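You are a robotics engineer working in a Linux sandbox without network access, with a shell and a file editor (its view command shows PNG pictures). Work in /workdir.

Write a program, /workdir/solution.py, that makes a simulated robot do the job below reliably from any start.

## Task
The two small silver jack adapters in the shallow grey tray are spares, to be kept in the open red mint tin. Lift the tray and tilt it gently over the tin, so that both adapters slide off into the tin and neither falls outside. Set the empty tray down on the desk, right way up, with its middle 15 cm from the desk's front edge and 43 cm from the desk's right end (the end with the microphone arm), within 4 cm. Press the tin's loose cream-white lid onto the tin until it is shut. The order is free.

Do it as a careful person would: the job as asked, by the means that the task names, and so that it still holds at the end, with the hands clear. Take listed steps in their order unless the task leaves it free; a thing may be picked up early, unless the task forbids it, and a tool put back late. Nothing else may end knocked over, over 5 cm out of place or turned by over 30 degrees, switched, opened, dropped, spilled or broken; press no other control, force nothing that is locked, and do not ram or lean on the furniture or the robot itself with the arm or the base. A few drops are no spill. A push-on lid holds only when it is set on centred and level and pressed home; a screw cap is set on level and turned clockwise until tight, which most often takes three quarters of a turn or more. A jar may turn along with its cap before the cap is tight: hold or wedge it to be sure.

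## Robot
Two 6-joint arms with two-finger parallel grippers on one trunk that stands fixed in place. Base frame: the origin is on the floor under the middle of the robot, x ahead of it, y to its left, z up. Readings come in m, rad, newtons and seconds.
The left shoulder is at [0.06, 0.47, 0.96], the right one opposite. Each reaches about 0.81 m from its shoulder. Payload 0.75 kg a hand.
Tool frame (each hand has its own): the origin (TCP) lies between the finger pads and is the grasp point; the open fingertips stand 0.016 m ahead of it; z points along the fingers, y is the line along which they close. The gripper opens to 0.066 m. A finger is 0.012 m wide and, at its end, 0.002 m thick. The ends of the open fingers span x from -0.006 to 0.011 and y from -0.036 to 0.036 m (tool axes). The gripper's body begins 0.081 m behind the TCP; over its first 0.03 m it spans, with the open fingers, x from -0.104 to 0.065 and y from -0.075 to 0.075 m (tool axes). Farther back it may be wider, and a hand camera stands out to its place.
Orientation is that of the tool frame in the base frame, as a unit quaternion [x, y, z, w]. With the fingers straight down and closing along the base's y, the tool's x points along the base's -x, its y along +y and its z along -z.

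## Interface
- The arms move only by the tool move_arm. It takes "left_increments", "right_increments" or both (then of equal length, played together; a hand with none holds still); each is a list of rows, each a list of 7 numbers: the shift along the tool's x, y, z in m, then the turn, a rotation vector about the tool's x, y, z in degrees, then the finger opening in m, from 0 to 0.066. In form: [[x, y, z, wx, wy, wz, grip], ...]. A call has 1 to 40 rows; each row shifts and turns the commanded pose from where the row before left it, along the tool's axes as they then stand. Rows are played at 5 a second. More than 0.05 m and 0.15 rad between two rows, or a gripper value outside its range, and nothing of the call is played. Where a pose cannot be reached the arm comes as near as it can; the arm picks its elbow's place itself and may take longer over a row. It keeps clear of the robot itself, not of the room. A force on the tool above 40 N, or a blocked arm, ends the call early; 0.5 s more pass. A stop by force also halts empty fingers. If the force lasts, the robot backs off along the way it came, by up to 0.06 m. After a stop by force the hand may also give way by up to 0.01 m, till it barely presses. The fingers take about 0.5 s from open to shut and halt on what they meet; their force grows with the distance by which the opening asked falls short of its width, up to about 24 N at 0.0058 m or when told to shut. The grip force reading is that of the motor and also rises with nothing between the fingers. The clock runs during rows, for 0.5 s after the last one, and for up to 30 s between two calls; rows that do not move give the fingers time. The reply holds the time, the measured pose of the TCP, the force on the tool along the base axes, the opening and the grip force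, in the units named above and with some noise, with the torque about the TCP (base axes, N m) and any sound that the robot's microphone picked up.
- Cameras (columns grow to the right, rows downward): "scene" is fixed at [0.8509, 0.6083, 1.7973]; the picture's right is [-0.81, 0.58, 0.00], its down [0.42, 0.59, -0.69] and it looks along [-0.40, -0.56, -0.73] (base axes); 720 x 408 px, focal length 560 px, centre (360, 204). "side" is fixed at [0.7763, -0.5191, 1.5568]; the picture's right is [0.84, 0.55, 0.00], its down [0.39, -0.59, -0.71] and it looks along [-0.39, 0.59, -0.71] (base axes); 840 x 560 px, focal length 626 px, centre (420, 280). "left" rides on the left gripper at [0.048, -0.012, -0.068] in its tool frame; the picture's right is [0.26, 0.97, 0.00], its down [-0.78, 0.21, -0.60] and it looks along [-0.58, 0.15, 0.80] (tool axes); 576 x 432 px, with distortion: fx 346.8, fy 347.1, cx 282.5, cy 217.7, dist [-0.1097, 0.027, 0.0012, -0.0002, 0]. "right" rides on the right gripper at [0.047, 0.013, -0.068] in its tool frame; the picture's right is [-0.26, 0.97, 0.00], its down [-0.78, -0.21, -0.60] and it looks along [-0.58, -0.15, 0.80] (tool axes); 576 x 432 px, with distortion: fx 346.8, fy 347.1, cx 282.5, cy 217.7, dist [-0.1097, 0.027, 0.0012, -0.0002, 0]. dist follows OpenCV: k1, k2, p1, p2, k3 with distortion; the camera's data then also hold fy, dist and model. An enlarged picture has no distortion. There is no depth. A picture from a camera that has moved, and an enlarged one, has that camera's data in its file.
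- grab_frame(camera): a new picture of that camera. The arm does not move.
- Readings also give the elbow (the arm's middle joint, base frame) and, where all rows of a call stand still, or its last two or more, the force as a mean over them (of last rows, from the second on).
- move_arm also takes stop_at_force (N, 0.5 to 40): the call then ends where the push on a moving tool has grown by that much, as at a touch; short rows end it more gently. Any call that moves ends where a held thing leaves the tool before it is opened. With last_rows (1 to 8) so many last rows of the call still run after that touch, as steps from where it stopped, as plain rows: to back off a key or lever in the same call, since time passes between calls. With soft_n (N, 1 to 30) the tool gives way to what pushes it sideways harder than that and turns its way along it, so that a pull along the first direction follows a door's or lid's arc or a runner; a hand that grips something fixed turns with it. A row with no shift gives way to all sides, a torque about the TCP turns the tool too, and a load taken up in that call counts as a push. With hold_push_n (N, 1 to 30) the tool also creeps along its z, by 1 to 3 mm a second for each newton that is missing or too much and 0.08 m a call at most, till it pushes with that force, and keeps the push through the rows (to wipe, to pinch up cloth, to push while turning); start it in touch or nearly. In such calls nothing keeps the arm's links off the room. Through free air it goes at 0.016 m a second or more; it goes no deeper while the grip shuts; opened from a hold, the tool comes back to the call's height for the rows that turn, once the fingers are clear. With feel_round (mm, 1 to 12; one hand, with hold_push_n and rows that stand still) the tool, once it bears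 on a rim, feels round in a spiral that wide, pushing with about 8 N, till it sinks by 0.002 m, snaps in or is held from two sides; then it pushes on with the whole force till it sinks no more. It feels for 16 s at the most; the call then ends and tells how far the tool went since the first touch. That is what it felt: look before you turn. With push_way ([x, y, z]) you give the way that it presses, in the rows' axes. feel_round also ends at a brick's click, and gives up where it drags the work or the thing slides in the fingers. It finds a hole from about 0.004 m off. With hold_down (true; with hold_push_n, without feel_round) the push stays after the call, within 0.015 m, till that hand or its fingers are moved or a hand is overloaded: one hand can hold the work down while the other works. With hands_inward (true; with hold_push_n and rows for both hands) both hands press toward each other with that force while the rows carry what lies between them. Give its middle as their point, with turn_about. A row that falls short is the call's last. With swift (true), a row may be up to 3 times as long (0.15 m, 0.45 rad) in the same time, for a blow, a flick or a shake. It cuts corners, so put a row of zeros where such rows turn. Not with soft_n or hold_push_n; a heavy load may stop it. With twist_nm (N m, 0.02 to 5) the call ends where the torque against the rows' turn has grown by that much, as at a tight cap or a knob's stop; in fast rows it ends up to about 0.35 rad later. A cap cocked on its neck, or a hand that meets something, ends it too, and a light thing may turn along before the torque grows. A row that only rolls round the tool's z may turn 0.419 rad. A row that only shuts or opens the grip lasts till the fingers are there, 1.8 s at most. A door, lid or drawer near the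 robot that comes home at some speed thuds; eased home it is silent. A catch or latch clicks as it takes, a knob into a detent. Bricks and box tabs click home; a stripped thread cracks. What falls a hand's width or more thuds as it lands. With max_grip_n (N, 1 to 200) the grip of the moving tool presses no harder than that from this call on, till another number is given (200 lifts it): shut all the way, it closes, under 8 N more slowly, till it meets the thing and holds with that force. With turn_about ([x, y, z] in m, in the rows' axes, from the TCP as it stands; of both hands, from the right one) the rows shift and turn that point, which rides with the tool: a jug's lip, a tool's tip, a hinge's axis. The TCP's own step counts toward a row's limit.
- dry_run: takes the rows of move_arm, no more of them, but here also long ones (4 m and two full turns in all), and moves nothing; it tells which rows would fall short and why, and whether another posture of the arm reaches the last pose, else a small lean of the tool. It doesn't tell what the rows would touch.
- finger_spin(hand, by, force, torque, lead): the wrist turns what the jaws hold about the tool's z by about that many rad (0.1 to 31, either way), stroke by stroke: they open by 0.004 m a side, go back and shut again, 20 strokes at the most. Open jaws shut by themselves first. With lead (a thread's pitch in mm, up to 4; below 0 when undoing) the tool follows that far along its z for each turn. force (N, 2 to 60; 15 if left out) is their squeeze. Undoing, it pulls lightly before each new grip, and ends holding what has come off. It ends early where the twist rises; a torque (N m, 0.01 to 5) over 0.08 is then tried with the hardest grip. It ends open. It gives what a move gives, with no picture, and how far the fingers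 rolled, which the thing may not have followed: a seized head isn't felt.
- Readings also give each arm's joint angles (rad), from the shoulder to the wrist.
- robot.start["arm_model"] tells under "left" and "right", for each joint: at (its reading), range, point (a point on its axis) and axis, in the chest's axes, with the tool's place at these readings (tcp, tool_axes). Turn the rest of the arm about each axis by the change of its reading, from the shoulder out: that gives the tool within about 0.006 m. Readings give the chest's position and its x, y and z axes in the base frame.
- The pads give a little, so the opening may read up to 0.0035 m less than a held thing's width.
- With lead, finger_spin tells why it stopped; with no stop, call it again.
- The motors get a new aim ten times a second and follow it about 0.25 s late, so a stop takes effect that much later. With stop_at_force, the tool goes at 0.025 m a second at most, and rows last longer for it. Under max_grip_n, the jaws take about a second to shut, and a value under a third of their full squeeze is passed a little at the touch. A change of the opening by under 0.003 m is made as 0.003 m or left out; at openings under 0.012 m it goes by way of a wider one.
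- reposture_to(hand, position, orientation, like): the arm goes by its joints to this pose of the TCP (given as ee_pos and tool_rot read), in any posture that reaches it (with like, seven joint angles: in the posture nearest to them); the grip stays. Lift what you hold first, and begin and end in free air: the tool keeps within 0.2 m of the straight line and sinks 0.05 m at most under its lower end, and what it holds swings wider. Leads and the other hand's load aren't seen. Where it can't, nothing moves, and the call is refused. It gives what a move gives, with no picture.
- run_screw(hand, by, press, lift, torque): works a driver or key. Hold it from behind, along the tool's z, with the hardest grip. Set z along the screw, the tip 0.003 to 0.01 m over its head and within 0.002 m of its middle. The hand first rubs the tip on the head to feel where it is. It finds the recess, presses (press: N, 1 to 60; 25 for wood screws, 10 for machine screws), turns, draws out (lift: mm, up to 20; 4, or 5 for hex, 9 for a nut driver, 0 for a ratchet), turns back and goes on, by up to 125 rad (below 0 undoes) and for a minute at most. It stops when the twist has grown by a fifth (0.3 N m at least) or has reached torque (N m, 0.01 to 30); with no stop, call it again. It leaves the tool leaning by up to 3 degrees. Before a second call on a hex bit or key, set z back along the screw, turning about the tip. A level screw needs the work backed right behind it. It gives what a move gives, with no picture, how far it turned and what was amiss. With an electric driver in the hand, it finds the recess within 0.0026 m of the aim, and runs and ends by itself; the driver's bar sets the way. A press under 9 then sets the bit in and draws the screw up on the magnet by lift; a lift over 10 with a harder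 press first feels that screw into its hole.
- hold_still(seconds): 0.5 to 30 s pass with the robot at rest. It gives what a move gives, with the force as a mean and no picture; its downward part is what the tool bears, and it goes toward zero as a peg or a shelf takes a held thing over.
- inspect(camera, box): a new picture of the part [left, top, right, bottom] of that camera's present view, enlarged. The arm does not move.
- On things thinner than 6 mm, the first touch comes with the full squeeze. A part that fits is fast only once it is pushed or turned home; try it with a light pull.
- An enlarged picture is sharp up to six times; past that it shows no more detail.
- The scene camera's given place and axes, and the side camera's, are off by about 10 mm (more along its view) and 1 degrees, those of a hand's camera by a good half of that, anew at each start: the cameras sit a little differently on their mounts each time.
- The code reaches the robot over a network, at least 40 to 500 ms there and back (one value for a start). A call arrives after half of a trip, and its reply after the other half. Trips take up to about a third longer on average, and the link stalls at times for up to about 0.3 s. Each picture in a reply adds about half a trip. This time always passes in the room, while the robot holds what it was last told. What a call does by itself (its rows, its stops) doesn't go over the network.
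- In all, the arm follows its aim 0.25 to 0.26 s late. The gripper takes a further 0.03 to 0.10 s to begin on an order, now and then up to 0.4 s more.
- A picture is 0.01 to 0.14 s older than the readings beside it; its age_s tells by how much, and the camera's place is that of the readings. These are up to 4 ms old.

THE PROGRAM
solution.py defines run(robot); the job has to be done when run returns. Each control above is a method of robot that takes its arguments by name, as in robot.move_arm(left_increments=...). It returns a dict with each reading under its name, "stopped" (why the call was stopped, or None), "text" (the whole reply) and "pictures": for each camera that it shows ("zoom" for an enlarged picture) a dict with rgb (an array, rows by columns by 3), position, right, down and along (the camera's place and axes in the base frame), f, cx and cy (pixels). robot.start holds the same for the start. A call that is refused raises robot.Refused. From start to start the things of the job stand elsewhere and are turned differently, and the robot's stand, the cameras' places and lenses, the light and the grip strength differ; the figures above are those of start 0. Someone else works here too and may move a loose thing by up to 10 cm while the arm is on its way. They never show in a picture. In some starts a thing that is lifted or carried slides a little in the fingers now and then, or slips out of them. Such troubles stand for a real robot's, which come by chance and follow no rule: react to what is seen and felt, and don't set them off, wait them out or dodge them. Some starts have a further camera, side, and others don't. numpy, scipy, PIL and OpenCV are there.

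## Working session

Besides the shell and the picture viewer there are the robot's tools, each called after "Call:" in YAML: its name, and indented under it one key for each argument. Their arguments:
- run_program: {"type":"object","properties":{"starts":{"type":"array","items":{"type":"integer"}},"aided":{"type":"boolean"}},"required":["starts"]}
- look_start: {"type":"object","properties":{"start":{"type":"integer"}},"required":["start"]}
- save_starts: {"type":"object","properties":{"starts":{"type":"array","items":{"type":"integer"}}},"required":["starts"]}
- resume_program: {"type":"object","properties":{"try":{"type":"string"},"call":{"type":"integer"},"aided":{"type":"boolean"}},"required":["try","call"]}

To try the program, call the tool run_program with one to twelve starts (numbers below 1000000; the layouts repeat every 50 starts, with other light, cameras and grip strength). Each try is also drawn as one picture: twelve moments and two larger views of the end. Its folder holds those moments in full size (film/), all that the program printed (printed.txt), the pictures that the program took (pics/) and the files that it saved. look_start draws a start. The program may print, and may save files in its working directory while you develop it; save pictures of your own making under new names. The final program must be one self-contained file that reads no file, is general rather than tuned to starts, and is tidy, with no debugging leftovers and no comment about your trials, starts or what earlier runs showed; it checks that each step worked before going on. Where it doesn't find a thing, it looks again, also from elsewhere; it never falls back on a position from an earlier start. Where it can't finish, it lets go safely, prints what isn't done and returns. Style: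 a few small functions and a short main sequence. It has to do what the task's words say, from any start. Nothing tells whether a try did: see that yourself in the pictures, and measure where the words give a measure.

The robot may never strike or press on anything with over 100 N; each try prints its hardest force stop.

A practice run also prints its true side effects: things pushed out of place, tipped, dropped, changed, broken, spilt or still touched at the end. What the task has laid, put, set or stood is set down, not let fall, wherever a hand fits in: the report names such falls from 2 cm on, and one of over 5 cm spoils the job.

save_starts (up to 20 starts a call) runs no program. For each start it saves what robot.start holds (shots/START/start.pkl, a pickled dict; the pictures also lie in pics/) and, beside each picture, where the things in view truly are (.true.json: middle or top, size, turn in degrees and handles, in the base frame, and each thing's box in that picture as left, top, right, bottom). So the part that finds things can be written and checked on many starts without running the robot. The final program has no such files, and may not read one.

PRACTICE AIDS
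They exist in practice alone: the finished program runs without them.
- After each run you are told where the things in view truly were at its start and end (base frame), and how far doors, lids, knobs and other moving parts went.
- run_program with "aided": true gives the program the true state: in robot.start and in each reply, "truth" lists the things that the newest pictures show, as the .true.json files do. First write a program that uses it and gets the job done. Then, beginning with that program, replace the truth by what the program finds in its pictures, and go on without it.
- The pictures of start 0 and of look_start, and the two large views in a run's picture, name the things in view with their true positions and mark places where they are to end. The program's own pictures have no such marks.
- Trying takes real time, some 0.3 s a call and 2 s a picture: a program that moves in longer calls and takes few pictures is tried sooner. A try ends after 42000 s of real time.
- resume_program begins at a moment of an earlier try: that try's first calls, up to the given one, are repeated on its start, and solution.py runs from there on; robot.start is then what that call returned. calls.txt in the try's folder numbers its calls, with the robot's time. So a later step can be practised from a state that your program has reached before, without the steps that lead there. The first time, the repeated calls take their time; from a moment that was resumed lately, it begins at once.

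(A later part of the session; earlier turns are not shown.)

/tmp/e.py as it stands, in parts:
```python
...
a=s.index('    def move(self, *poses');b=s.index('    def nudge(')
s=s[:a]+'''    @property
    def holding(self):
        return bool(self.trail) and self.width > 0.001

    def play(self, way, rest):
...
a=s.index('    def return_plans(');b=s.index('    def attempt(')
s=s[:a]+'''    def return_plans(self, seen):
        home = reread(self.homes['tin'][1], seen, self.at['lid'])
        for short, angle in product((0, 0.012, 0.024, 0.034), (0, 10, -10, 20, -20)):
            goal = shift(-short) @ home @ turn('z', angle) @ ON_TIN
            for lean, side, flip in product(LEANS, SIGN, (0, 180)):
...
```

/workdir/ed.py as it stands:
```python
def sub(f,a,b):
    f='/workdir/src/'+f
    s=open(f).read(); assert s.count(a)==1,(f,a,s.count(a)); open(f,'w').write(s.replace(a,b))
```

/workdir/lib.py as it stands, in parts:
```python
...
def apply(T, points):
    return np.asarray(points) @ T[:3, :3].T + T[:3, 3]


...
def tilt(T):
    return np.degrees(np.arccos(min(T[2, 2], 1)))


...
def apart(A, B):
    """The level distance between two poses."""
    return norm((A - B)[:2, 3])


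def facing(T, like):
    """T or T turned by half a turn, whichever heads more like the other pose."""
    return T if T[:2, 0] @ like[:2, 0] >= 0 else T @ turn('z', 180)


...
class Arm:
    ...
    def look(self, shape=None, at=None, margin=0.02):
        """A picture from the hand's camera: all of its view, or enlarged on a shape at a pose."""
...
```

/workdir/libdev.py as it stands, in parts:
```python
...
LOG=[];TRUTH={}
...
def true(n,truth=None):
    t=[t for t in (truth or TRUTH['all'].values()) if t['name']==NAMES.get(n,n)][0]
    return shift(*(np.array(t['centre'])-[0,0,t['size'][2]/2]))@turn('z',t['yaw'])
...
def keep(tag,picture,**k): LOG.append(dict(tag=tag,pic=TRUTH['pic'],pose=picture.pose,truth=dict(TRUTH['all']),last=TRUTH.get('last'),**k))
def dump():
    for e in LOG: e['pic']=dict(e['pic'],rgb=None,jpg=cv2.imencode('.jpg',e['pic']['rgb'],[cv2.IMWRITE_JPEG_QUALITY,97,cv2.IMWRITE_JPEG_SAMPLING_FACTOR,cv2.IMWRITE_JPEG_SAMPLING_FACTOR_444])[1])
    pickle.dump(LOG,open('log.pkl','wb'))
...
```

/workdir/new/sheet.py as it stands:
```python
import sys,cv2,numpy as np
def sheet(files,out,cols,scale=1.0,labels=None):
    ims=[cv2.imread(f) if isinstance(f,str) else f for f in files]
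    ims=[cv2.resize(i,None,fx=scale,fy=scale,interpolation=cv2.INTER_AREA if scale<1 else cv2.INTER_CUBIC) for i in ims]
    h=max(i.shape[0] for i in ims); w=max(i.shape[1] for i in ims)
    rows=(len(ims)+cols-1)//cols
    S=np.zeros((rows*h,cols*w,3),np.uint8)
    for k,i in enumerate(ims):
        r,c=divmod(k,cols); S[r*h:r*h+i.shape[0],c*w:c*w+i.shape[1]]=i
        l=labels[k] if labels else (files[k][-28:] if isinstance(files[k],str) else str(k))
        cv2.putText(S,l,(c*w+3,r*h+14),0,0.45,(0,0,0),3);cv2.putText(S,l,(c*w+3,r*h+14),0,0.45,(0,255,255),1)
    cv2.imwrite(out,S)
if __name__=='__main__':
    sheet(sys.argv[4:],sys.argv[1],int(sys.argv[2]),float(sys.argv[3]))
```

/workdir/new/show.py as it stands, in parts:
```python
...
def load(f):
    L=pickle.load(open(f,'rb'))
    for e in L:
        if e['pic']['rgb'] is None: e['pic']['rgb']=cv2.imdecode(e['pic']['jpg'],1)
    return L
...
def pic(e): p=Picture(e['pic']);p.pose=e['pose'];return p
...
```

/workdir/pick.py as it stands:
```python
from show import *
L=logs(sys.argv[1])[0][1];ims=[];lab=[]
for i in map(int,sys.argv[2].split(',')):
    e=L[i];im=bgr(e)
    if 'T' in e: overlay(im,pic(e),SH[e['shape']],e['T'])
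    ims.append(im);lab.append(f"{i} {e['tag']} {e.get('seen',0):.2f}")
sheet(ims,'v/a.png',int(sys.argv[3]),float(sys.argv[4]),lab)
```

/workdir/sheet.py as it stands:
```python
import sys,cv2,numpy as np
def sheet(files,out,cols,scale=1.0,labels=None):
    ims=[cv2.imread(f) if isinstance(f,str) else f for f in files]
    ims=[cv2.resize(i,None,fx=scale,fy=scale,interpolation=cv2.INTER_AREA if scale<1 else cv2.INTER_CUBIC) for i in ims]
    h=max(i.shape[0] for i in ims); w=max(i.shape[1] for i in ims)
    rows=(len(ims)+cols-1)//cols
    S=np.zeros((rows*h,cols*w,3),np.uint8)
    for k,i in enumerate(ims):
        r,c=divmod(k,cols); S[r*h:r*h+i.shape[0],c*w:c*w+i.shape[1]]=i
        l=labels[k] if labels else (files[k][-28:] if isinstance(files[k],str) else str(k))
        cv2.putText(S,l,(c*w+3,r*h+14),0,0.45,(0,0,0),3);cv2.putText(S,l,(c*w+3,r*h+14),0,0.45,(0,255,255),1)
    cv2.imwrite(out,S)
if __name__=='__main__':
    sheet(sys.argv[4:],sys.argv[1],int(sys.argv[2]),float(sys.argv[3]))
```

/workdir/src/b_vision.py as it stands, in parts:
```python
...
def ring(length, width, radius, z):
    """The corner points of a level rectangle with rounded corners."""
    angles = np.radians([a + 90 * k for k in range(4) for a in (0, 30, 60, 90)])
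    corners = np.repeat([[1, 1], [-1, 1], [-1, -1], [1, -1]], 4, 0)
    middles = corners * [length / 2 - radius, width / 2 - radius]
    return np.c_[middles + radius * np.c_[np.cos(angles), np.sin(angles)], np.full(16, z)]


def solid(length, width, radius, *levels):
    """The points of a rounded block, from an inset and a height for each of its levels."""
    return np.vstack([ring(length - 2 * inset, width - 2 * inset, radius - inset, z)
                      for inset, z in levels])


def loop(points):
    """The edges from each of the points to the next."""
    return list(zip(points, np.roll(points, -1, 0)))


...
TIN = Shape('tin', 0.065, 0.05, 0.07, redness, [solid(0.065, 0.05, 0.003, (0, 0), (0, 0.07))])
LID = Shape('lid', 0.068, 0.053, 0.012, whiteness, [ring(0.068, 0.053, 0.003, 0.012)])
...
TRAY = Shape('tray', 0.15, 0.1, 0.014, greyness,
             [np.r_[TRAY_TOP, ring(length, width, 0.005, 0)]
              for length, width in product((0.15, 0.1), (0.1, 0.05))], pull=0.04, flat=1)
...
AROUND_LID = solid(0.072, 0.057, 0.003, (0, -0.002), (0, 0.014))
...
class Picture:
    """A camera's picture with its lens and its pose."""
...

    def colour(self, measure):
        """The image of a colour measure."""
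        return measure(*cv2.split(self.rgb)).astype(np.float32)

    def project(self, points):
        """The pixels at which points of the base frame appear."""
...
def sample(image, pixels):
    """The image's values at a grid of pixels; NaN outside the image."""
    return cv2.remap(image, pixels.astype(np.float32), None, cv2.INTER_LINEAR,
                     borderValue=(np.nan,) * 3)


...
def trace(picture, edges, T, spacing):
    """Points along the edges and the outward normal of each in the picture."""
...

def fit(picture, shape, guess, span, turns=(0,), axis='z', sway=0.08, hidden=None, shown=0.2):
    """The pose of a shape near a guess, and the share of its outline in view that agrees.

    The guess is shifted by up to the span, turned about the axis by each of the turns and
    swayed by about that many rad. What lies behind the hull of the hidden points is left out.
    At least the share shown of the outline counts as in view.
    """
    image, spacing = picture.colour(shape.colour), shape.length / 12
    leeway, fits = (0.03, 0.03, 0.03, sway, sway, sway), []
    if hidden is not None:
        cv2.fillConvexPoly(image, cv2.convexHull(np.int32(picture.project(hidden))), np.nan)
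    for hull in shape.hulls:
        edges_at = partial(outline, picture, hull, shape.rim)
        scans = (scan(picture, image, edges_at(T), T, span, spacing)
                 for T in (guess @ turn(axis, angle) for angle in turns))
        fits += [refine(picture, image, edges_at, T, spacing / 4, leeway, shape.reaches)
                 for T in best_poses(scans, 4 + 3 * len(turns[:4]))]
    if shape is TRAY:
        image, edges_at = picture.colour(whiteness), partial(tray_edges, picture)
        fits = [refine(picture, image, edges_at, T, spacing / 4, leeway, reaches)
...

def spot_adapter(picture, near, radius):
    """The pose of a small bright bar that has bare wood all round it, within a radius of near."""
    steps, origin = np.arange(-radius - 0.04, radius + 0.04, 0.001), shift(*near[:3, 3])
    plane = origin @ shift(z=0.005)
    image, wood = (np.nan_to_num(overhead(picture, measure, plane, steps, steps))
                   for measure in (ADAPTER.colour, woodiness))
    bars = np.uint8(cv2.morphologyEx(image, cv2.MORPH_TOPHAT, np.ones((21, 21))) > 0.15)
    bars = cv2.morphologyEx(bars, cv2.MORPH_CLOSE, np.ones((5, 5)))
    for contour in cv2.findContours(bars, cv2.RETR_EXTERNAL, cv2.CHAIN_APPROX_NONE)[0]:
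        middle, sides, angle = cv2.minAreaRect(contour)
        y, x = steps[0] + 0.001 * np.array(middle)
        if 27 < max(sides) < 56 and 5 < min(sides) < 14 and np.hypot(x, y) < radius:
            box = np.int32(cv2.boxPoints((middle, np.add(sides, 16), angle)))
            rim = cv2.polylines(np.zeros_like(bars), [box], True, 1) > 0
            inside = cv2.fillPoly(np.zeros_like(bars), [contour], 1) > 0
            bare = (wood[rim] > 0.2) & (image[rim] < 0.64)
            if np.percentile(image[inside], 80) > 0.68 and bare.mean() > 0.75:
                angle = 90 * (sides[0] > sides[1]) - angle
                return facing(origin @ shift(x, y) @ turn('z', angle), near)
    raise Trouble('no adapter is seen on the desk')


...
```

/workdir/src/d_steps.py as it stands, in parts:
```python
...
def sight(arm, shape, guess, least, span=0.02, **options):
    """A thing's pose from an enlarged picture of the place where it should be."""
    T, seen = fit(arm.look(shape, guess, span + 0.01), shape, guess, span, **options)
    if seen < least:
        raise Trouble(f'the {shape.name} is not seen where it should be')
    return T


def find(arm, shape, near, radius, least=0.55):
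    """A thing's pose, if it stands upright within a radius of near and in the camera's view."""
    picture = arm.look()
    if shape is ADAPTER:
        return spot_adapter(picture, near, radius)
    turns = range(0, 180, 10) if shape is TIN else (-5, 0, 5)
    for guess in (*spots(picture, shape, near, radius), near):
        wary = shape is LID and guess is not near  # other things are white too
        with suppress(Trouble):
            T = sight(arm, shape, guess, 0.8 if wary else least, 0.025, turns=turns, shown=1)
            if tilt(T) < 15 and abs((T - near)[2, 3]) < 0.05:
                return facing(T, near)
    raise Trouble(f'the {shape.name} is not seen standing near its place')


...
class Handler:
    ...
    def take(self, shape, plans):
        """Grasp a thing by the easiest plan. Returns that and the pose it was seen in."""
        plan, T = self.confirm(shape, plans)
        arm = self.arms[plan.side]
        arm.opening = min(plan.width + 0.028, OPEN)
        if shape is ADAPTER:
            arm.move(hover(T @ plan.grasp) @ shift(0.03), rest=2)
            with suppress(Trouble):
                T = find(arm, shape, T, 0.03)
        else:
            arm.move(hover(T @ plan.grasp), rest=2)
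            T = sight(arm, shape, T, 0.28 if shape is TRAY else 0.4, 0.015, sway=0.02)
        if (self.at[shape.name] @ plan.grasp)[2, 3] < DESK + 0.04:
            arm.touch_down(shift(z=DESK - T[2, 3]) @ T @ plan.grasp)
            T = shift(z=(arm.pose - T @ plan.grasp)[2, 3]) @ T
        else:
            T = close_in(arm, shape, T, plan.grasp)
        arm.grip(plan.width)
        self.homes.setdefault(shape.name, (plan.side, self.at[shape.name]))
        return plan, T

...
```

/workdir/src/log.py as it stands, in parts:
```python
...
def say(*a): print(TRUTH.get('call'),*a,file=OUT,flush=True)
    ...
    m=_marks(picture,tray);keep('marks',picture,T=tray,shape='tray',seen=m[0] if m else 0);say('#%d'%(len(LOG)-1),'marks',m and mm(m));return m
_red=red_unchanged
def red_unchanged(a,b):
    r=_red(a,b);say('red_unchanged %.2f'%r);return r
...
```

```bash
cd /workdir; python3 pick.py 061_start117 66,67,68,77 2 0.9; ls runs/061_start117; cat > t119.py <<'EOF'
import glob,pickle,re,numpy as np
for d in sorted(glob.glob('runs/0[3-6]*_start*')):
    try: L=pickle.load(open(d+'/log.pkl','rb'));tr=open(d+'/trace.txt').read().split('\n')
    except Exception: continue
    took=[(int(l.split()[0]),l.split()[2]) for l in tr if ' took ' in l]
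    for n,s in (('mint tin','tin lid'),('badge blank tray','tray'),('mint tin lid','lid')):
        last=None
        for i,e in enumerate(L):
            t=[x for x in (e.get('last') or []) if x['name']==n]
            if not t or not e.get('call'): continue
            c=np.array(t[0]['centre'])
            if last and np.hypot(*(c-last[0])[:2])>.028 and c[2]<.88 and not any(last[1]-45<=k<=e['call'] and w in s for k,w in took):
                print(d[5:],n,'calls',last[1],e['call'],e['tag'],e['shape'],(last[0][:2]*1000).round(),(c[:2]*1000).round(),'takes before',sum(k<last[1] and w in s for k,w in took))
            last=c,e['call']
EOF
python3 t119.py
```

```text
calls.txt
film
film.png
log.pkl
moves.txt
pics
printed.txt
solution.py
trace.txt
035_start20 mint tin calls 142 144 take tin [358.  70.] [416. -11.] takes before 0
039_start1 badge blank tray calls 178 197 measure_desk tray [419.  11.] [ 487. -242.] takes before 2
039_start15 badge blank tray calls 191 212 measure_desk tray [425.  32.] [ 434. -180.] takes before 2
039_start28 badge blank tray calls 185 206 measure_desk tray [425.   9.] [ 479. -223.] takes before 2
039_start3 mint tin calls 70 72 take tin [351.  49.] [414. -12.] takes before 0
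039_start3 badge blank tray calls 198 218 measure_desk tray [424.   8.] [ 428. -237.] takes before 2
039_start31 badge blank tray calls 188 208 measure_desk tray [422.   4.] [ 485. -297.] takes before 2
043_start8 badge blank tray calls 398 420 measure_desk tray [422.  16.] [ 387. -229.] takes before 4
044_start10 mint tin calls 75 77 take tin [321.  52.] [305. -13.] takes before 0
044_start10 badge blank tray calls 197 220 measure_desk tray [424.  -1.] [ 384. -269.] takes before 2
044_start11 badge blank tray calls 208 230 measure_desk tray [397.   6.] [ 441. -251.] takes before 2
044_start14 badge blank tray calls 584 606 measure_desk tray [417. -27.] [ 436. -246.] takes before 11
044_start16 badge blank tray calls 244 267 measure_desk tray [428.  -9.] [ 372. -242.] takes before 3
044_start17 badge blank tray calls 189 211 measure_desk tray [425.  -9.] [ 430. -284.] takes before 2
044_start19 badge blank tray calls 203 224 measure_desk tray [422.  10.] [ 426. -263.] takes before 2
044_start4 badge blank tray calls 376 398 measure_desk tray [424. -32.] [ 372. -274.] takes before 6
045_start14 badge blank tray calls 197 218 examine tray [420.   5.] [ 451. -254.] takes before 2
045_start17 badge blank tray calls 193 213 examine tray [425. -12.] [ 430. -293.] takes before 2
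045_start21 badge blank tray calls 294 314 examine tray [422.  10.] [ 441. -238.] takes before 4
045_start22 badge blank tray calls 271 293 examine tray [414.   1.] [ 404. -256.] takes before 2
045_start23 badge blank tray calls 217 238 examine tray [418.  -2.] [ 446. -228.] takes before 2
045_start24 badge blank tray calls 218 239 examine tray [421.  -6.] [ 416. -248.] takes before 3
045_start26 badge blank tray calls 227 248 examine tray [397.  24.] [ 461. -251.] takes before 2
045_start4 badge blank tray calls 200 221 examine tray [421. -17.] [ 376. -320.] takes before 2
046_start11 mint tin calls 74 76 take tin [356.  40.] [377. -26.] takes before 0
046_start11 badge blank tray calls 201 222 examine tray [422.  -1.] [ 437. -234.] takes before 2
046_start22 badge blank tray calls 233 254 examine tray [414.   1.] [ 398. -261.] takes before 2
046_start23 badge blank tray calls 189 209 examine tray [419.  -2.] [ 439. -247.] takes before 2
046_start24 mint tin calls 74 76 take tin [517.  72.] [572.  11.] takes before 0
046_start24 badge blank tray calls 202 221 examine tray [413.   0.] [ 421. -236.] takes before 2
046_start26 badge blank tray calls 226 247 examine tray [423.   3.] [ 448. -271.] takes before 2
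046_start27 badge blank tray calls 195 216 examine tray [418.  -1.] [ 437. -231.] takes before 2
046_start30 badge blank tray calls 189 209 examine tray [417.  21.] [ 394. -251.] takes before 2
046_start4 badge blank tray calls 185 205 examine tray [424. -14.] [ 380. -295.] takes before 2
047_start1 badge blank tray calls 194 213 examine tray [423.  12.] [ 489. -244.] takes before 2
047_start18 badge blank tray calls 221 241 examine tray [425.  23.] [ 479. -235.] takes before 3
047_start20 badge blank tray calls 218 237 examine tray [424.   8.] [ 372. -209.] takes before 3
047_start28 mint tin calls 74 76 take tin [595. 120.] [662. 151.] takes before 0
047_start28 badge blank tray calls 203 224 examine tray [418.  11.] [ 475. -248.] takes before 2
047_start35 badge blank tray calls 357 377 examine tray [404.  54.] [ 467. -315.] takes before 2
047_start37 mint tin calls 72 74 take tin [521. 104.] [468.  98.] takes before 0
047_start37 badge blank tray calls 203 224 examine tray [425.  19.] [ 428. -194.] takes before 2
047_start8 badge blank tray calls 196 217 examine tray [417.  15.] [ 380. -226.] takes before 2
048_start32 badge blank tray calls 198 218 examine tray [420.  23.] [ 493. -208.] takes before 2
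048_start35 badge blank tray calls 178 198 examine tray [404.  51.] [ 465. -318.] takes before 2
048_start50 mint tin calls 76 78 take tin [623.  44.] [578.  -9.] takes before 0
048_start50 badge blank tray calls 213 233 examine tray [415.   2.] [ 481. -288.] takes before 2
048_start52 mint tin calls 79 81 take tin [509.  19.] [421.  -3.] takes before 0
048_start52 badge blank tray calls 208 228 examine tray [418. -19.] [ 381. -285.] takes before 2
048_start53 badge blank tray calls 182 203 examine tray [424.   7.] [ 431. -270.] takes before 2
048_start55 badge blank tray calls 189 209 examine tray [421.   2.] [ 491. -293.] takes before 2
048_start56 badge blank tray calls 188 209 examine tray [421. -10.] [ 448. -298.] takes before 2
048_start57 badge blank tray calls 193 214 examine tray [420.  -1.] [ 380. -235.] takes before 2
048_start59 badge blank tray calls 242 261 examine tray [425.   2.] [ 473. -301.] takes before 3
048_start63 badge blank tray calls 183 202 examine tray [425.   6.] [ 490. -251.] takes before 2
048_start65 badge blank tray calls 199 220 examine tray [423.  15.] [ 440. -199.] takes before 2
049_start51 badge blank tray calls 197 218 examine tray [424.  12.] [ 492. -234.] takes before 2
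049_start54 mint tin calls 75 77 take tin [514.  35.] [569.  96.] takes before 0
049_start54 badge blank tray calls 214 235 examine tray [422. -19.] [ 374. -316.] takes before 2
049_start58 badge blank tray calls 192 212 examine tray [422.   8.] [ 385. -232.] takes before 2
049_start60 badge blank tray calls 214 234 examine tray [424.  -3.] [ 387. -265.] takes before 2
049_start61 mint tin calls 77 79 take tin [356.  40.] [388. -15.] takes before 0
049_start61 badge blank tray calls 213 233 examine tray [422.  -8.] [ 439. -232.] takes before 2
049_start62 badge blank tray calls 196 215 examine tray [418.   5.] [ 429. -201.] takes before 2
049_start64 badge blank tray calls 200 220 examine tray [421.  14.] [ 443. -248.] takes before 2
049_start66 badge blank tray calls 336 355 examine tray [424. -13.] [ 382. -236.] takes before 4
049_start67 badge blank tray calls 184 203 examine tray [426. -17.] [ 426. -284.] takes before 2
049_start68 badge blank tray calls 188 209 examine tray [424.   7.] [ 484. -250.] takes before 2
049_start69 mint tin calls 76 78 take tin [354.  59.] [344.  -2.] takes before 0
049_start69 badge blank tray calls 214 235 examine tray [416.  23.] [ 448. -243.] takes before 2
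049_start70 badge blank tray calls 211 232 examine tray [426.   5.] [ 387. -177.] takes before 2
050_start66 mint tin calls 96 98 take tin [359.  52.] [298.   8.] takes before 0
050_start66 badge blank tray calls 248 268 examine tray [428.  -2.] [ 370. -254.] takes before 2
050_start71 badge blank tray calls 289 309 examine tray [423.  10.] [ 435. -256.] takes before 2
050_start72 badge blank tray calls 196 218 examine tray [412.   1.] [ 396. -266.] takes before 2
050_start73 badge blank tray calls 186 206 examine tray [418.   0.] [ 427. -256.] takes before 2
050_start74 badge blank tray calls 189 209 examine tray [421.   5.] [ 411. -262.] takes before 2
050_start75 badge blank tray calls 232 253 examine tray [422.  -9.] [ 474. -301.] takes before 2
050_start76 badge blank tray calls 299 320 examine tray [424.  12.] [ 447. -256.] takes before 4
050_start77 mint tin calls 74 76 take tin [532.  67.] [481.  59.] takes before 0
050_start77 badge blank tray calls 203 223 examine tray [424.   6.] [ 428. -244.] takes before 2
050_start78 mint tin calls 80 82 take tin [595. 120.] [599. 210.] takes before 0
050_start78 badge blank tray calls 209 230 examine tray [422.  10.] [ 480. -254.] takes before 2
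050_start79 badge blank tray calls 323 343 examine tray [422. -12.] [ 453. -307.] takes before 3
050_start80 badge blank tray calls 187 206 examine tray [423.  17.] [ 390. -246.] takes before 2
050_start81 badge blank tray calls 193 213 examine tray [422.   9.] [ 481. -289.] takes before 2
057_start100 mint tin calls 124 126 take tin [623.  44.] [670. 132.] takes before 0
057_start104 badge blank tray calls 318 339 examine tray [421. -22.] [ 384. -300.] takes before 5
057_start107 badge blank tray calls 198 219 examine tray [420.   3.] [ 383. -233.] takes before 2
057_start75 badge blank tray calls 228 249 examine tray [425.  -5.] [ 471. -301.] takes before 2
057_start79 badge blank tray calls 217 236 examine tray [421. -20.] [ 460. -308.] takes before 2
057_start82 badge blank tray calls 188 208 examine tray [422.  21.] [ 486. -230.] takes before 2
057_start83 badge blank tray calls 187 208 examine tray [424.   2.] [ 431. -196.] takes before 2
057_start85 badge blank tray calls 190 210 examine tray [403.  55.] [ 477. -306.] takes before 2
057_start86 mint tin calls 302 311 examine lid [424.   4.] [384.  17.] takes before 2
057_start86 badge blank tray calls 187 206 examine tray [419.  21.] [ 485. -198.] takes before 2
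057_start86 mint tin lid calls 302 311 examine lid [424.   4.] [384.  17.] takes before 1
057_start87 mint tin calls 107 109 take tin [521. 104.] [537.  56.] takes before 0
057_start87 badge blank tray calls 258 278 examine tray [423.  15.] [ 422. -193.] takes before 3
057_start88 mint tin calls 73 75 take tin [547.  79.] [484.   5.] takes before 0
057_start88 badge blank tray calls 200 221 examine tray [424.   3.] [ 395. -246.] takes before 2
057_start89 mint tin calls 74 76 take tin [392.  32.] [324.   7.] takes before 0
057_start89 badge blank tray calls 206 226 examine tray [422.   7.] [ 372. -234.] takes before 2
060_start100 badge blank tray calls 264 289 examine tray [407.  -4.] [ 482. -303.] takes before 3
060_start101 badge blank tray calls 200 221 examine tray [425.   8.] [ 488. -247.] takes before 2
060_start102 badge blank tray calls 205 225 examine tray [420. -14.] [ 381. -288.] takes before 2
060_start103 badge blank tray calls 196 217 examine tray [420.   9.] [ 434. -275.] takes before 2
060_start104 badge blank tray calls 200 219 examine tray [423. -19.] [ 374. -307.] takes before 2
060_start105 badge blank tray calls 218 237 examine tray [423. -12.] [ 480. -303.] takes before 3
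060_start106 badge blank tray calls 203 224 examine tray [422.  -8.] [ 440. -299.] takes before 2
060_start108 badge blank tray calls 195 214 examine tray [422.  13.] [ 387. -240.] takes before 2
060_start109 badge blank tray calls 293 312 examine tray [422.  -3.] [ 473. -302.] takes before 4
060_start110 badge blank tray calls 202 222 examine tray [425.   1.] [ 399. -252.] takes before 2
060_start111 badge blank tray calls 194 216 examine tray [419.  -2.] [ 435. -236.] takes before 2
060_start86 badge blank tray calls 193 212 examine tray [423.  21.] [ 478. -209.] takes before 2
061_start100 badge blank tray calls 467 488 examine tray [418.   3.] [ 484. -309.] takes before 5
061_start112 badge blank tray calls 284 305 examine tray [416.  -6.] [ 428. -201.] takes before 4
061_start113 badge blank tray calls 193 212 examine tray [426.  10.] [ 487. -249.] takes before 2
061_start114 badge blank tray calls 198 218 examine tray [420.  14.] [ 444. -257.] takes before 2
061_start115 badge blank tray calls 192 213 examine tray [423.  13.] [ 442. -194.] takes before 2
061_start117 mint tin calls 364 369 examine lid [568.  79.] [602.  52.] takes before 3
061_start117 badge blank tray calls 201 221 examine tray [424. -11.] [ 431. -296.] takes before 2
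061_start117 mint tin lid calls 364 369 examine lid [568.  79.] [602.  52.] takes before 2
061_start118 badge blank tray calls 196 216 examine tray [424.  16.] [ 485. -244.] takes before 2
061_start119 badge blank tray calls 204 225 examine tray [422.  13.] [ 453. -246.] takes before 2
061_start120 badge blank tray calls 190 212 examine tray [430.  10.] [ 386. -185.] takes before 2
061_start121 badge blank tray calls 193 213 examine tray [421.   5.] [ 430. -273.] takes before 2
061_start121 badge blank tray calls 227 229 take tray [ 430. -273.] [ 370. -340.] takes before 2
061_start122 badge blank tray calls 193 213 examine tray [414.  -3.] [ 404. -261.] takes before 2
```

View /workdir/v/a.png

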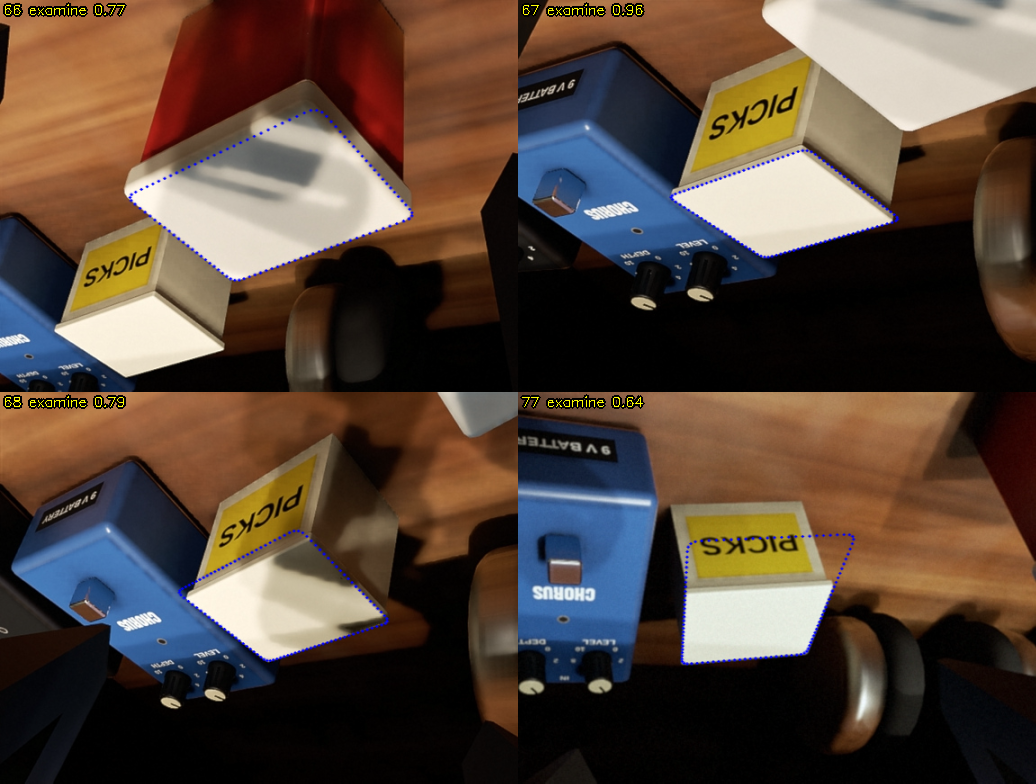

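```bash
cd /workdir; awk '$1>=356 && $1<=376' runs/061_start117/moves.txt | cut -c1-150; python3 - <<'EOF'
import pickle,numpy as np
L=pickle.load(open('runs/061_start117/log.pkl','rb'));last=None
for i,e in enumerate(L[64:]):
    t=[x for x in (e.get('last') or []) if x['name']=='mint tin']
    if t and t[0]['centre']!=last: last=t[0]['centre'];print(e.get('call'),last,t[0]['yaw'])
for n,t in L[-1]['truth'].items():
    if 'pick' in n or 'pedal' in n and 'knob' not in n: print(n,t.get('centre'),t.get('size'),t.get('yaw'))
EOF
sed -n 1,400p runs/061_start117/printed.txt | tail -3; grep -l "pushed out" runs/*/*.txt 2>/dev/null | head
```

```text
356 r search<examine<confirm pose 196.2,-64.0,1102.3 cmd-pose 0,-0,6 F [1, -5, -7] q [81, 11, 0, 70, -21, 95, 60] lag [0.0, -0.5, -0.5, -0.1, -0.0, 0.
359 r examine<confirm<take pose 602.1,-85.3,894.5 cmd-pose 4,-0,-0 F [-20, -14, 0] q [36, 47, 0, 56, -1, 43, 3] lag [-0.1, 0.5, -0.6, -0.4, -0.4, -0.1
365 r park<clear<attempt pose 510.8,-131.2,918.5 cmd-pose 0,-0,19 F [18, 12, -3] q [37, 32, 0, 73, 0, 56, 2] lag [0.1, -2.0, 0.2, -0.5, 0.2, 0.0] w 0.
366 r park<clear<attempt pose 221.0,-278.1,970.1 cmd-pose -1,-2,-0 F [10, 9, -1] q [52, -28, 0, 135, -3, 58, 14] lag [0.0, -0.4, 0.3, -0.2, 0.1, -0.1]
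367 l examine<tin_at_home<return_tin pose 574.1,42.4,906.0 cmd-pose -0,1,-16 F [-19, 15, 5] q [40, 46, 0, 56, -1, 42, 1] lag [-0.1, 1.5, -0.2, 0.7, 0.
373 l search<examine<tin_at_home pose 195.0,57.1,1092.9 cmd-pose 1,1,12 F [2, 0, -8] q [81, 10, 0, 73, -21, 91, 54] lag [0.3, -0.8, -1.3, -0.4, 0.6, 0
306 [0.429, -0.015, 0.835] 84.0
331 [0.568, 0.079, 0.835] 103.0
369 [0.602, 0.052, 0.835] 99.0
371 [0.602, 0.051, 0.835] 99.0
375 [0.603, 0.057, 0.835] 94.0
412 [0.616, 0.037, 0.835] 89.0
gate pedal footswitch [0.616, -0.192, 0.847] None None
chorus pedal footswitch [0.646, -0.118, 0.847] None None
gate pedal [0.65, -0.195, 0.82] [0.066, 0.115, 0.04] -95.0
chorus pedal [0.68, -0.115, 0.82] [0.066, 0.115, 0.04] -86.0
pick box lid [0.67, -0.035, 0.849] [0.063, 0.048, 0.004] -78.0
pick box [0.67, -0.035, 0.823] [0.06, 0.045, 0.047] -78.0
Trouble: the lid is out of reach.
Trouble: the lid is out of reach.
Not done: putting the tin back with its lid shut.
```

```bash
cd /workdir; cat > t120.py <<'EOF'
from show import *
R=[]
def under(p,T):
    pts=apply(T,ring(0.06,0.045,0.003,-0.015));pts=np.vstack([np.linspace(a,b,8) for a,b in loop(pts[1::4])])
    im=p.colour(redness)
    cv2.fillConvexPoly(im, cv2.convexHull(np.int32(p.project(apply(T,AROUND_LID)))), np.nan)
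    v=sample(im,p.project([pts]))
    v=v[np.isfinite(v)]
    im=p.colour(redness)
    cv2.fillConvexPoly(im, cv2.convexHull(np.int32(p.project(apply(T,AROUND_LID)))), np.nan)
    w=sample(im,p.project(apply(T,[solid(0.065,0.05,0.015,(0,-.01),(0,-.02),(0,-.03))])))
    w=w[np.isfinite(w)]
    return (np.median(v) if len(v) else 9,len(v),np.median(w) if len(w) else 9,len(w))
for d in sorted(glob.glob('runs/06*_start*')+glob.glob('runs/057_start*')+glob.glob('runs/050_start*')+glob.glob('runs/04[789]_start*')):
    try: L=pickle.load(open(d+'/log.pkl','rb'))
    except Exception: continue
    for i,e in enumerate(L):
        if e['tag'] in('examine','search') and e['shape']=='lid' and e['seen']>.45:
            e['pic']['rgb']=cv2.imdecode(e['pic']['jpg'],1);p=pic(e);T=e['T']
            t=true('lid',e['truth'].values())
            R.append((apart(T,t)<.06,e['seen'],*under(p,T),T[2,3],d[5:8]+'_'+d[14:]+'#%d'%i))
pickle.dump(R,open('v/r.pkl','wb'))
for ok in(True,False):
    r=[x for x in R if x[0]==ok];a=np.array([x[1:7] for x in r],float);print(ok,len(r))
    for k,n in enumerate('seen v nv w nw'.split()): print(' ',n,np.percentile(a[:,k],[0,1,5,25,50,75,95,100]).round(2))
    r.sort(key=lambda x:x[4]*(1 if ok else -1))
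    for x in r[:10]: print('   ',*['%.2f'%y for y in x[1:7]],x[7])
EOF
python3 t120.py
```

```text
True 492
  seen [0.61 0.64 0.84 0.94 0.96 0.98 1.   1.  ]
  v [0.12 0.14 0.16 0.19 0.49 0.68 0.7  9.  ]
  nv [ 0.  0.  6. 10. 10. 10. 10. 18.]
  w [0.13 0.14 0.16 0.19 0.54 0.66 0.69 0.71]
  nw [12.   14.   16.   18.75 21.   22.   24.   30.  ]
    0.99 0.12 10.00 0.13 18.00 0.80 050_76#9
    0.99 0.13 10.00 0.14 18.00 0.81 060_86#9
    1.00 0.14 10.00 0.14 18.00 0.81 057_86#9
    0.99 0.15 10.00 0.14 15.00 0.80 060_104#9
    1.00 0.14 10.00 0.14 16.00 0.79 061_122#9
    1.00 0.14 10.00 0.14 15.00 0.80 057_104#9
    0.99 0.15 10.00 0.14 18.00 0.79 047_37#9
    0.96 0.15 10.00 0.15 19.00 0.80 060_104#55
    1.00 0.15 10.00 0.15 18.00 0.79 060_101#9
    0.97 0.14 10.00 0.15 22.00 0.79 061_122#11
False 27
  seen [0.45 0.46 0.48 0.49 0.64 0.77 0.96 0.98]
  v [-0.11 -0.11 -0.09 -0.    0.05  0.67  6.51  9.  ]
  nv [ 0.   0.   2.7 12.  14.  15.5 19.  21. ]
  w [-0.24 -0.2  -0.07  0.01  0.14  0.68  6.51  9.  ]
  nw [ 0.   0.   2.7 21.  26.  27.5 30.7 37. ]
    0.47 9.00 0.00 9.00 0.00 0.85 061_117#80
    0.49 9.00 0.00 9.00 0.00 0.79 061_117#83
    0.50 0.68 15.00 0.69 28.00 0.80 061_117#100
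    0.49 0.69 12.00 0.68 27.00 0.78 061_117#99
    0.66 0.70 12.00 0.68 29.00 0.86 061_117#102
    0.49 0.68 14.00 0.68 26.00 0.80 061_117#119
    0.49 0.67 12.00 0.68 22.00 0.79 061_117#120
    0.65 0.67 12.00 0.67 20.00 0.82 061_117#92
    0.50 0.02 14.00 0.38 26.00 0.82 061_117#107
    0.49 0.22 19.00 0.22 29.00 0.89 061_117#103
```

```bash
cd /workdir; python3 - <<'EOF'
import pickle
R=pickle.load(open('v/r.pkl','rb'))
for x in sorted([x for x in R if not x[0] and x[1]>.54],key=lambda x:-x[1]): print('F',*['%.2f'%y for y in x[1:7]],x[7])
for x in sorted([x for x in R if x[0]],key=lambda x:x[1])[:14]: print('T',*['%.2f'%y for y in x[1:7]],x[7])
EOF
```

```text
F 0.98 -0.11 14.00 -0.09 25.00 0.82 061_117#81
F 0.97 -0.11 14.00 -0.24 26.00 0.83 061_117#85
F 0.96 -0.02 18.00 -0.01 30.00 0.84 061_117#67
F 0.87 0.01 11.00 0.01 13.00 0.84 061_117#75
F 0.83 0.02 9.00 0.03 9.00 0.83 061_117#71
F 0.80 0.04 16.00 0.06 26.00 0.84 061_117#76
F 0.79 0.05 13.00 0.03 26.00 0.84 061_117#68
F 0.74 -0.04 14.00 0.00 27.00 0.88 061_117#111
F 0.70 -0.02 19.00 -0.03 31.00 0.81 061_117#118
F 0.68 0.20 19.00 0.20 29.00 0.87 049_61#76
F 0.67 -0.05 10.00 -0.01 18.00 0.85 061_117#79
F 0.66 0.70 12.00 0.68 29.00 0.86 061_117#102
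F 0.65 0.67 12.00 0.67 20.00 0.82 061_117#92
F 0.64 0.16 10.00 0.16 19.00 0.86 061_117#77
T 0.61 0.67 10.00 0.61 24.00 0.88 061_117#124
T 0.62 0.68 10.00 0.62 24.00 0.88 061_117#127
T 0.63 0.67 10.00 0.61 24.00 0.88 061_117#160
T 0.63 0.67 10.00 0.61 24.00 0.88 061_117#155
T 0.64 0.66 10.00 0.61 24.00 0.88 061_117#185
T 0.64 0.65 10.00 0.61 24.00 0.88 061_117#131
T 0.64 0.67 10.00 0.62 24.00 0.88 061_117#167
T 0.64 0.66 10.00 0.63 23.00 0.88 061_117#158
T 0.64 0.66 10.00 0.61 24.00 0.88 061_117#149
T 0.65 0.67 10.00 0.62 24.00 0.88 061_117#173
T 0.65 0.68 10.00 0.64 24.00 0.88 061_117#176
T 0.65 0.67 10.00 0.62 24.00 0.88 061_117#140
T 0.65 0.67 10.00 0.62 24.00 0.88 061_117#178
T 0.68 0.68 10.00 0.63 24.00 0.88 061_117#163
```

```bash
cd /workdir; cat > e1.py <<'EOF'
from ed import sub
sub('b_vision.py', '''    def colour(self, measure):
        """The image of a colour measure."""
        return measure(*cv2.split(self.rgb)).astype(np.float32)
''', '''    def colour(self, measure, hidden=None):
        """The image of a colour measure; NaN behind the hull of the hidden points."""
        image = measure(*cv2.split(self.rgb)).astype(np.float32)
        if hidden is not None:
            cv2.fillConvexPoly(image, cv2.convexHull(np.int32(self.project(hidden))), np.nan)
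        return image
''')
sub('b_vision.py', '''    image, spacing = picture.colour(shape.colour), shape.length / 12
    leeway, fits = (0.03, 0.03, 0.03, sway, sway, sway), []
    if hidden is not None:
        cv2.fillConvexPoly(image, cv2.convexHull(np.int32(picture.project(hidden))), np.nan)
''', '''    image, spacing = picture.colour(shape.colour, hidden), shape.length / 12
    leeway, fits = (0.03, 0.03, 0.03, sway, sway, sway), []
''')
sub('b_vision.py', '''def spot_adapter(''', '''def reddish_below(picture, lid):
    """Whether wood or the tin shows under a lid's edge, and not the sides of a white box."""
    below = solid(TIN.length, TIN.width, 0.015, (0, -0.01), (0, -0.02), (0, -0.03))
    image = picture.colour(redness, hidden=apply(lid, AROUND_LID))
    return np.nansum(np.sign(sample(image, picture.project(apply(lid, [below]))) - 0.09)) > 0


def spot_adapter(''')
sub('d_steps.py', '''        wary = shape is LID and guess is not near  # other things are white too
        with suppress(Trouble):
            T = sight(arm, shape, guess, 0.8 if wary else least, 0.025, turns=turns, shown=1)
            if tilt(T) < 15 and abs((T - near)[2, 3]) < 0.05:
                return facing(T, near)
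''', '''        wary = shape is LID and apart(guess, near) > 0.035  # other things are white too
        with suppress(Trouble):
            T = sight(arm, shape, guess, 0.72 if wary else least, 0.025, turns=turns, shown=1)
            standing = tilt(T) < 15 and abs((T - near)[2, 3]) < 0.05
            if standing and (not wary or reddish_below(picture, T)):
                return facing(T, near)
''')
sub('d_steps.py', "0.28 if shape is TRAY else 0.4, 0.015", "0.35, 0.015")
EOF
python3 e1.py; python3 lint.py; ./mk.sh log; cat wide.py; cat > t121.py <<'EOF'
from show import *
import json
from PIL import Image
# the check on the wide pictures that preceded the enlarged ones
n=[0,0,0,0]
for d in sorted(glob.glob('runs/06*_start*')):
    L=pickle.load(open(d+'/log.pkl','rb'))
    W=[]
    for f in sorted(glob.glob(d+'/pics/*.json')):
        j=json.load(open(f))
        if 'dist' in j and 'zoom' not in f and 'position' in j: W.append((np.array(j['position']),f,j))
    for i,e in enumerate(L):
        if e['tag'] in('examine','search') and e['shape']=='lid' and e['seen']>.72:
            c=[w for w in W if norm(w[0]-e['pic']['position'])<.0006]
            if not c: continue
            _,f,j=c[0];g=glob.glob(f[:-5]+'.[pj][np]g')[0]
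            p=Picture(dict(j,rgb=np.array(Image.open(g).convert('RGB'))));p.pose=e['pose']
            ok=apart(e['T'],true('lid',e['truth'].values()))<.06;r=reddish_below(p,e['T'])
            n[2*ok+r]+=1
            if ok!=r: print(d,i,ok,r)
print('false rejected/accepted, true rejected/accepted',n)
EOF
python3 t121.py
```

```text
undefined set() unused {'run'}
long fit 29
from t86 import *
run=sys.argv[1];L=logs(run)[0][1];W=wides(run);ims=[];lab=[]
for i in sys.argv[2].split(','):
    e=L[int(i.rstrip('w'))]
    if i.endswith('w'): p,f=wide_of(W,e);im=cv2.imread(f[:-5]+'.png')
    else:
        im=bgr(e);p=pic(e)
    if 'T' in e: overlay(im,p,SH[e['shape']],e['T'])
    ims.append(im);lab.append(f"{i} {e['tag']} {e.get('seen',0):.2f}")
sheet(ims,'v/a.png',int(sys.argv[3]),float(sys.argv[4]),lab)
runs/060_start86 9 True False
runs/061_start113 9 True False
false rejected/accepted, true rejected/accepted [8, 0, 2, 151]
```

```bash
cd /workdir; cat > t121.py <<'EOF'
from show import *
import json
from PIL import Image
R=[];ims=[]
for d in sorted(glob.glob('runs/06*_start*')+glob.glob('runs/05[07]_start*')):
    L=pickle.load(open(d+'/log.pkl','rb'))
    W=[]
    for f in sorted(glob.glob(d+'/pics/*.json')):
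        j=json.load(open(f))
        if 'dist' in j and 'zoom' not in f and 'position' in j: W.append((np.array(j['position']),f,j))
    for i,e in enumerate(L):
        if e['tag'] in('examine','search') and e['shape']=='lid' and e['seen']>.72:
            c=[w for w in W if norm(w[0]-e['pic']['position'])<.0006]
            if not c: continue
            _,f,j=c[0];g=glob.glob(f[:-5]+'.[pj][np]g')[0]
            p=Picture(dict(j,rgb=np.array(Image.open(g).convert('RGB'))));p.pose=e['pose'];T=e['T']
            ok=apart(T,true('lid',e['truth'].values()))<.06
            below = solid(TIN.length, TIN.width, 0.015, (0, -0.01), (0, -0.02), (0, -0.03))
            px=p.project(apply(T,[below]));H=apply(T,AROUND_LID)
            v=sample(p.colour(redness,H),px)[0];m=np.isfinite(v)
            rgb=sample(p.rgb,px)[0][m]
            r,g_,b=rgb.T
            R.append((ok,np.median(v[m]),np.median((r-g_)/(r+25)),np.median(rgb,0).round(),d[5:]+'#%d'%i))
for x in sorted([x for x in R if x[0]],key=lambda x:x[1])[:8]: print(x)
print(np.percentile([x[2] for x in R if x[0]],[0,1,5,25,50]).round(2))
for x in R:
    if not x[0]: print(x)
EOF
python3 t121.py | sed 's/np.float32//g; s/dtype=float32//g'
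```

```text
(np.True_, (0.054314867), (0.15925564), array([212., 175., 133.], ), '050_start78#11')
(np.True_, (0.05795118), (0.18469597), array([211., 167., 115.], ), '057_start86#9')
(np.True_, (0.05849976), (0.18543449), array([211., 166., 115.], ), '060_start86#9')
(np.True_, (0.05953619), (0.17623185), array([207., 167., 121.], ), '050_start76#9')
(np.True_, (0.072896585), (0.19363642), array([201., 156., 111.], ), '050_start74#11')
(np.True_, (0.07579493), (0.19251819), array([234., 184., 133.], ), '050_start77#9')
(np.True_, (0.080959424), (0.21325848), array([225., 172., 117.], ), '061_start113#9')
(np.True_, (0.0853688), (0.177095), array([200., 160., 125.], ), '050_start78#13')
[0.16 0.18 0.22 0.25 0.31]
(np.False_, (-0.020715382), (0.07899392), array([185., 164., 130.], ), '061_start117#67')
(np.False_, (0.036871962), (0.16136219), array([139., 114.,  62.], ), '061_start117#68')
(np.False_, (0.02023963), (0.17087772), array([141., 113.,  47.], ), '061_start117#71')
(np.False_, (0.023726135), (0.18178096), array([136., 103.,  42.], ), '061_start117#75')
(np.False_, (0.04519968), (0.19630738), array([100.,  74.,  45.], ), '061_start117#76')
(np.False_, (-0.18310562), (0.062488858), array([194., 181., 103.], ), '061_start117#81')
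(np.False_, (-0.25811318), (0.068492085), array([186., 175.,  42.], ), '061_start117#85')
(np.False_, (-0.032658014), (0.120732345), array([201., 170., 106.], ), '061_start117#111')
```

```bash
cd /workdir; cat > e1.py <<'EOF'
from ed import sub
sub('d_steps.py', "reddish_below(picture, T)):", "reddish_below(arm.look(LID, T, 0.035), T)):")
sub('b_vision.py', '''def fit(picture, shape, guess, span, turns=(0,), axis='z', sway=0.08, hidden=None, shown=0.2):''', '''def fit(picture, shape, guess, span, turns=(0,), axis='z', sway=0.08, hidden=None, shown=0.2):''')
sub('log.py', "_red=red_unchanged\n", """_below=reddish_below
def reddish_below(picture,lid):
    r=_below(picture,lid);keep('below',picture,T=lid,shape='lid',seen=r);say('#%d'%(len(LOG)-1),'below',r);return r
_red=red_unchanged
""")
EOF
python3 e1.py; python3 lint.py; cat lint.py; ./mk.sh log; sed -n 14,45p src/d_steps.py
```

```text
undefined set() unused {'run'}
long fit 27
import ast,builtins,symtable,sys,re
src=open('lib.py').read();top=symtable.symtable(src,'lib','exec')
defined={s.get_name() for s in top.get_symbols() if s.is_assigned() or s.is_imported() or s.is_namespace()}
used=set()
def walk(t):
    for s in t.get_symbols():
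        if s.is_referenced() and (t is top or s.is_global()): used.add(s.get_name())
    for c in t.get_children(): walk(c)
walk(top)
print('undefined',used-defined-set(dir(builtins)),'unused',defined-used)
for n in ast.walk(ast.parse(src)):
    if isinstance(n,ast.FunctionDef):
        if len(re.findall(r'\b'+n.name+r'\b',src))<2: print('never used',n.name)
        if n.end_lineno-n.lineno>24: print('long',n.name,n.end_lineno-n.lineno+1)

def sight(arm, shape, guess, least, span=0.02, **options):
    """A thing's pose from an enlarged picture of the place where it should be."""
    T, seen = fit(arm.look(shape, guess, span + 0.01), shape, guess, span, **options)
    if seen < least:
        raise Trouble(f'the {shape.name} is not seen where it should be')
    return T


def find(arm, shape, near, radius, least=0.55):
    """A thing's pose, if it stands upright within a radius of near and in the camera's view."""
    picture = arm.look()
    if shape is ADAPTER:
        return spot_adapter(picture, near, radius)
    turns = range(0, 180, 10) if shape is TIN else (-5, 0, 5)
    for guess in (*spots(picture, shape, near, radius), near):
        wary = shape is LID and apart(guess, near) > 0.035  # other things are white too
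        with suppress(Trouble):
            T = sight(arm, shape, guess, 0.72 if wary else least, 0.025, turns=turns, shown=1)
            standing = tilt(T) < 15 and abs((T - near)[2, 3]) < 0.05
            if standing and (not wary or reddish_below(arm.look(LID, T, 0.035), T)):
                return facing(T, near)
    raise Trouble(f'the {shape.name} is not seen standing near its place')


def close_in(arm, shape, T, grasp):
    """Lower the open fingers round a tall thing, after a last look. Returns the pose it saw."""
    above = shift(z=0.03) @ grasp
    arm.settle(T @ above, height=0.006)
    arm.move(rest=2)
    with suppress(Trouble):
        T = sight(arm, shape, T, 0.5, 0.006, sway=0.02)
```

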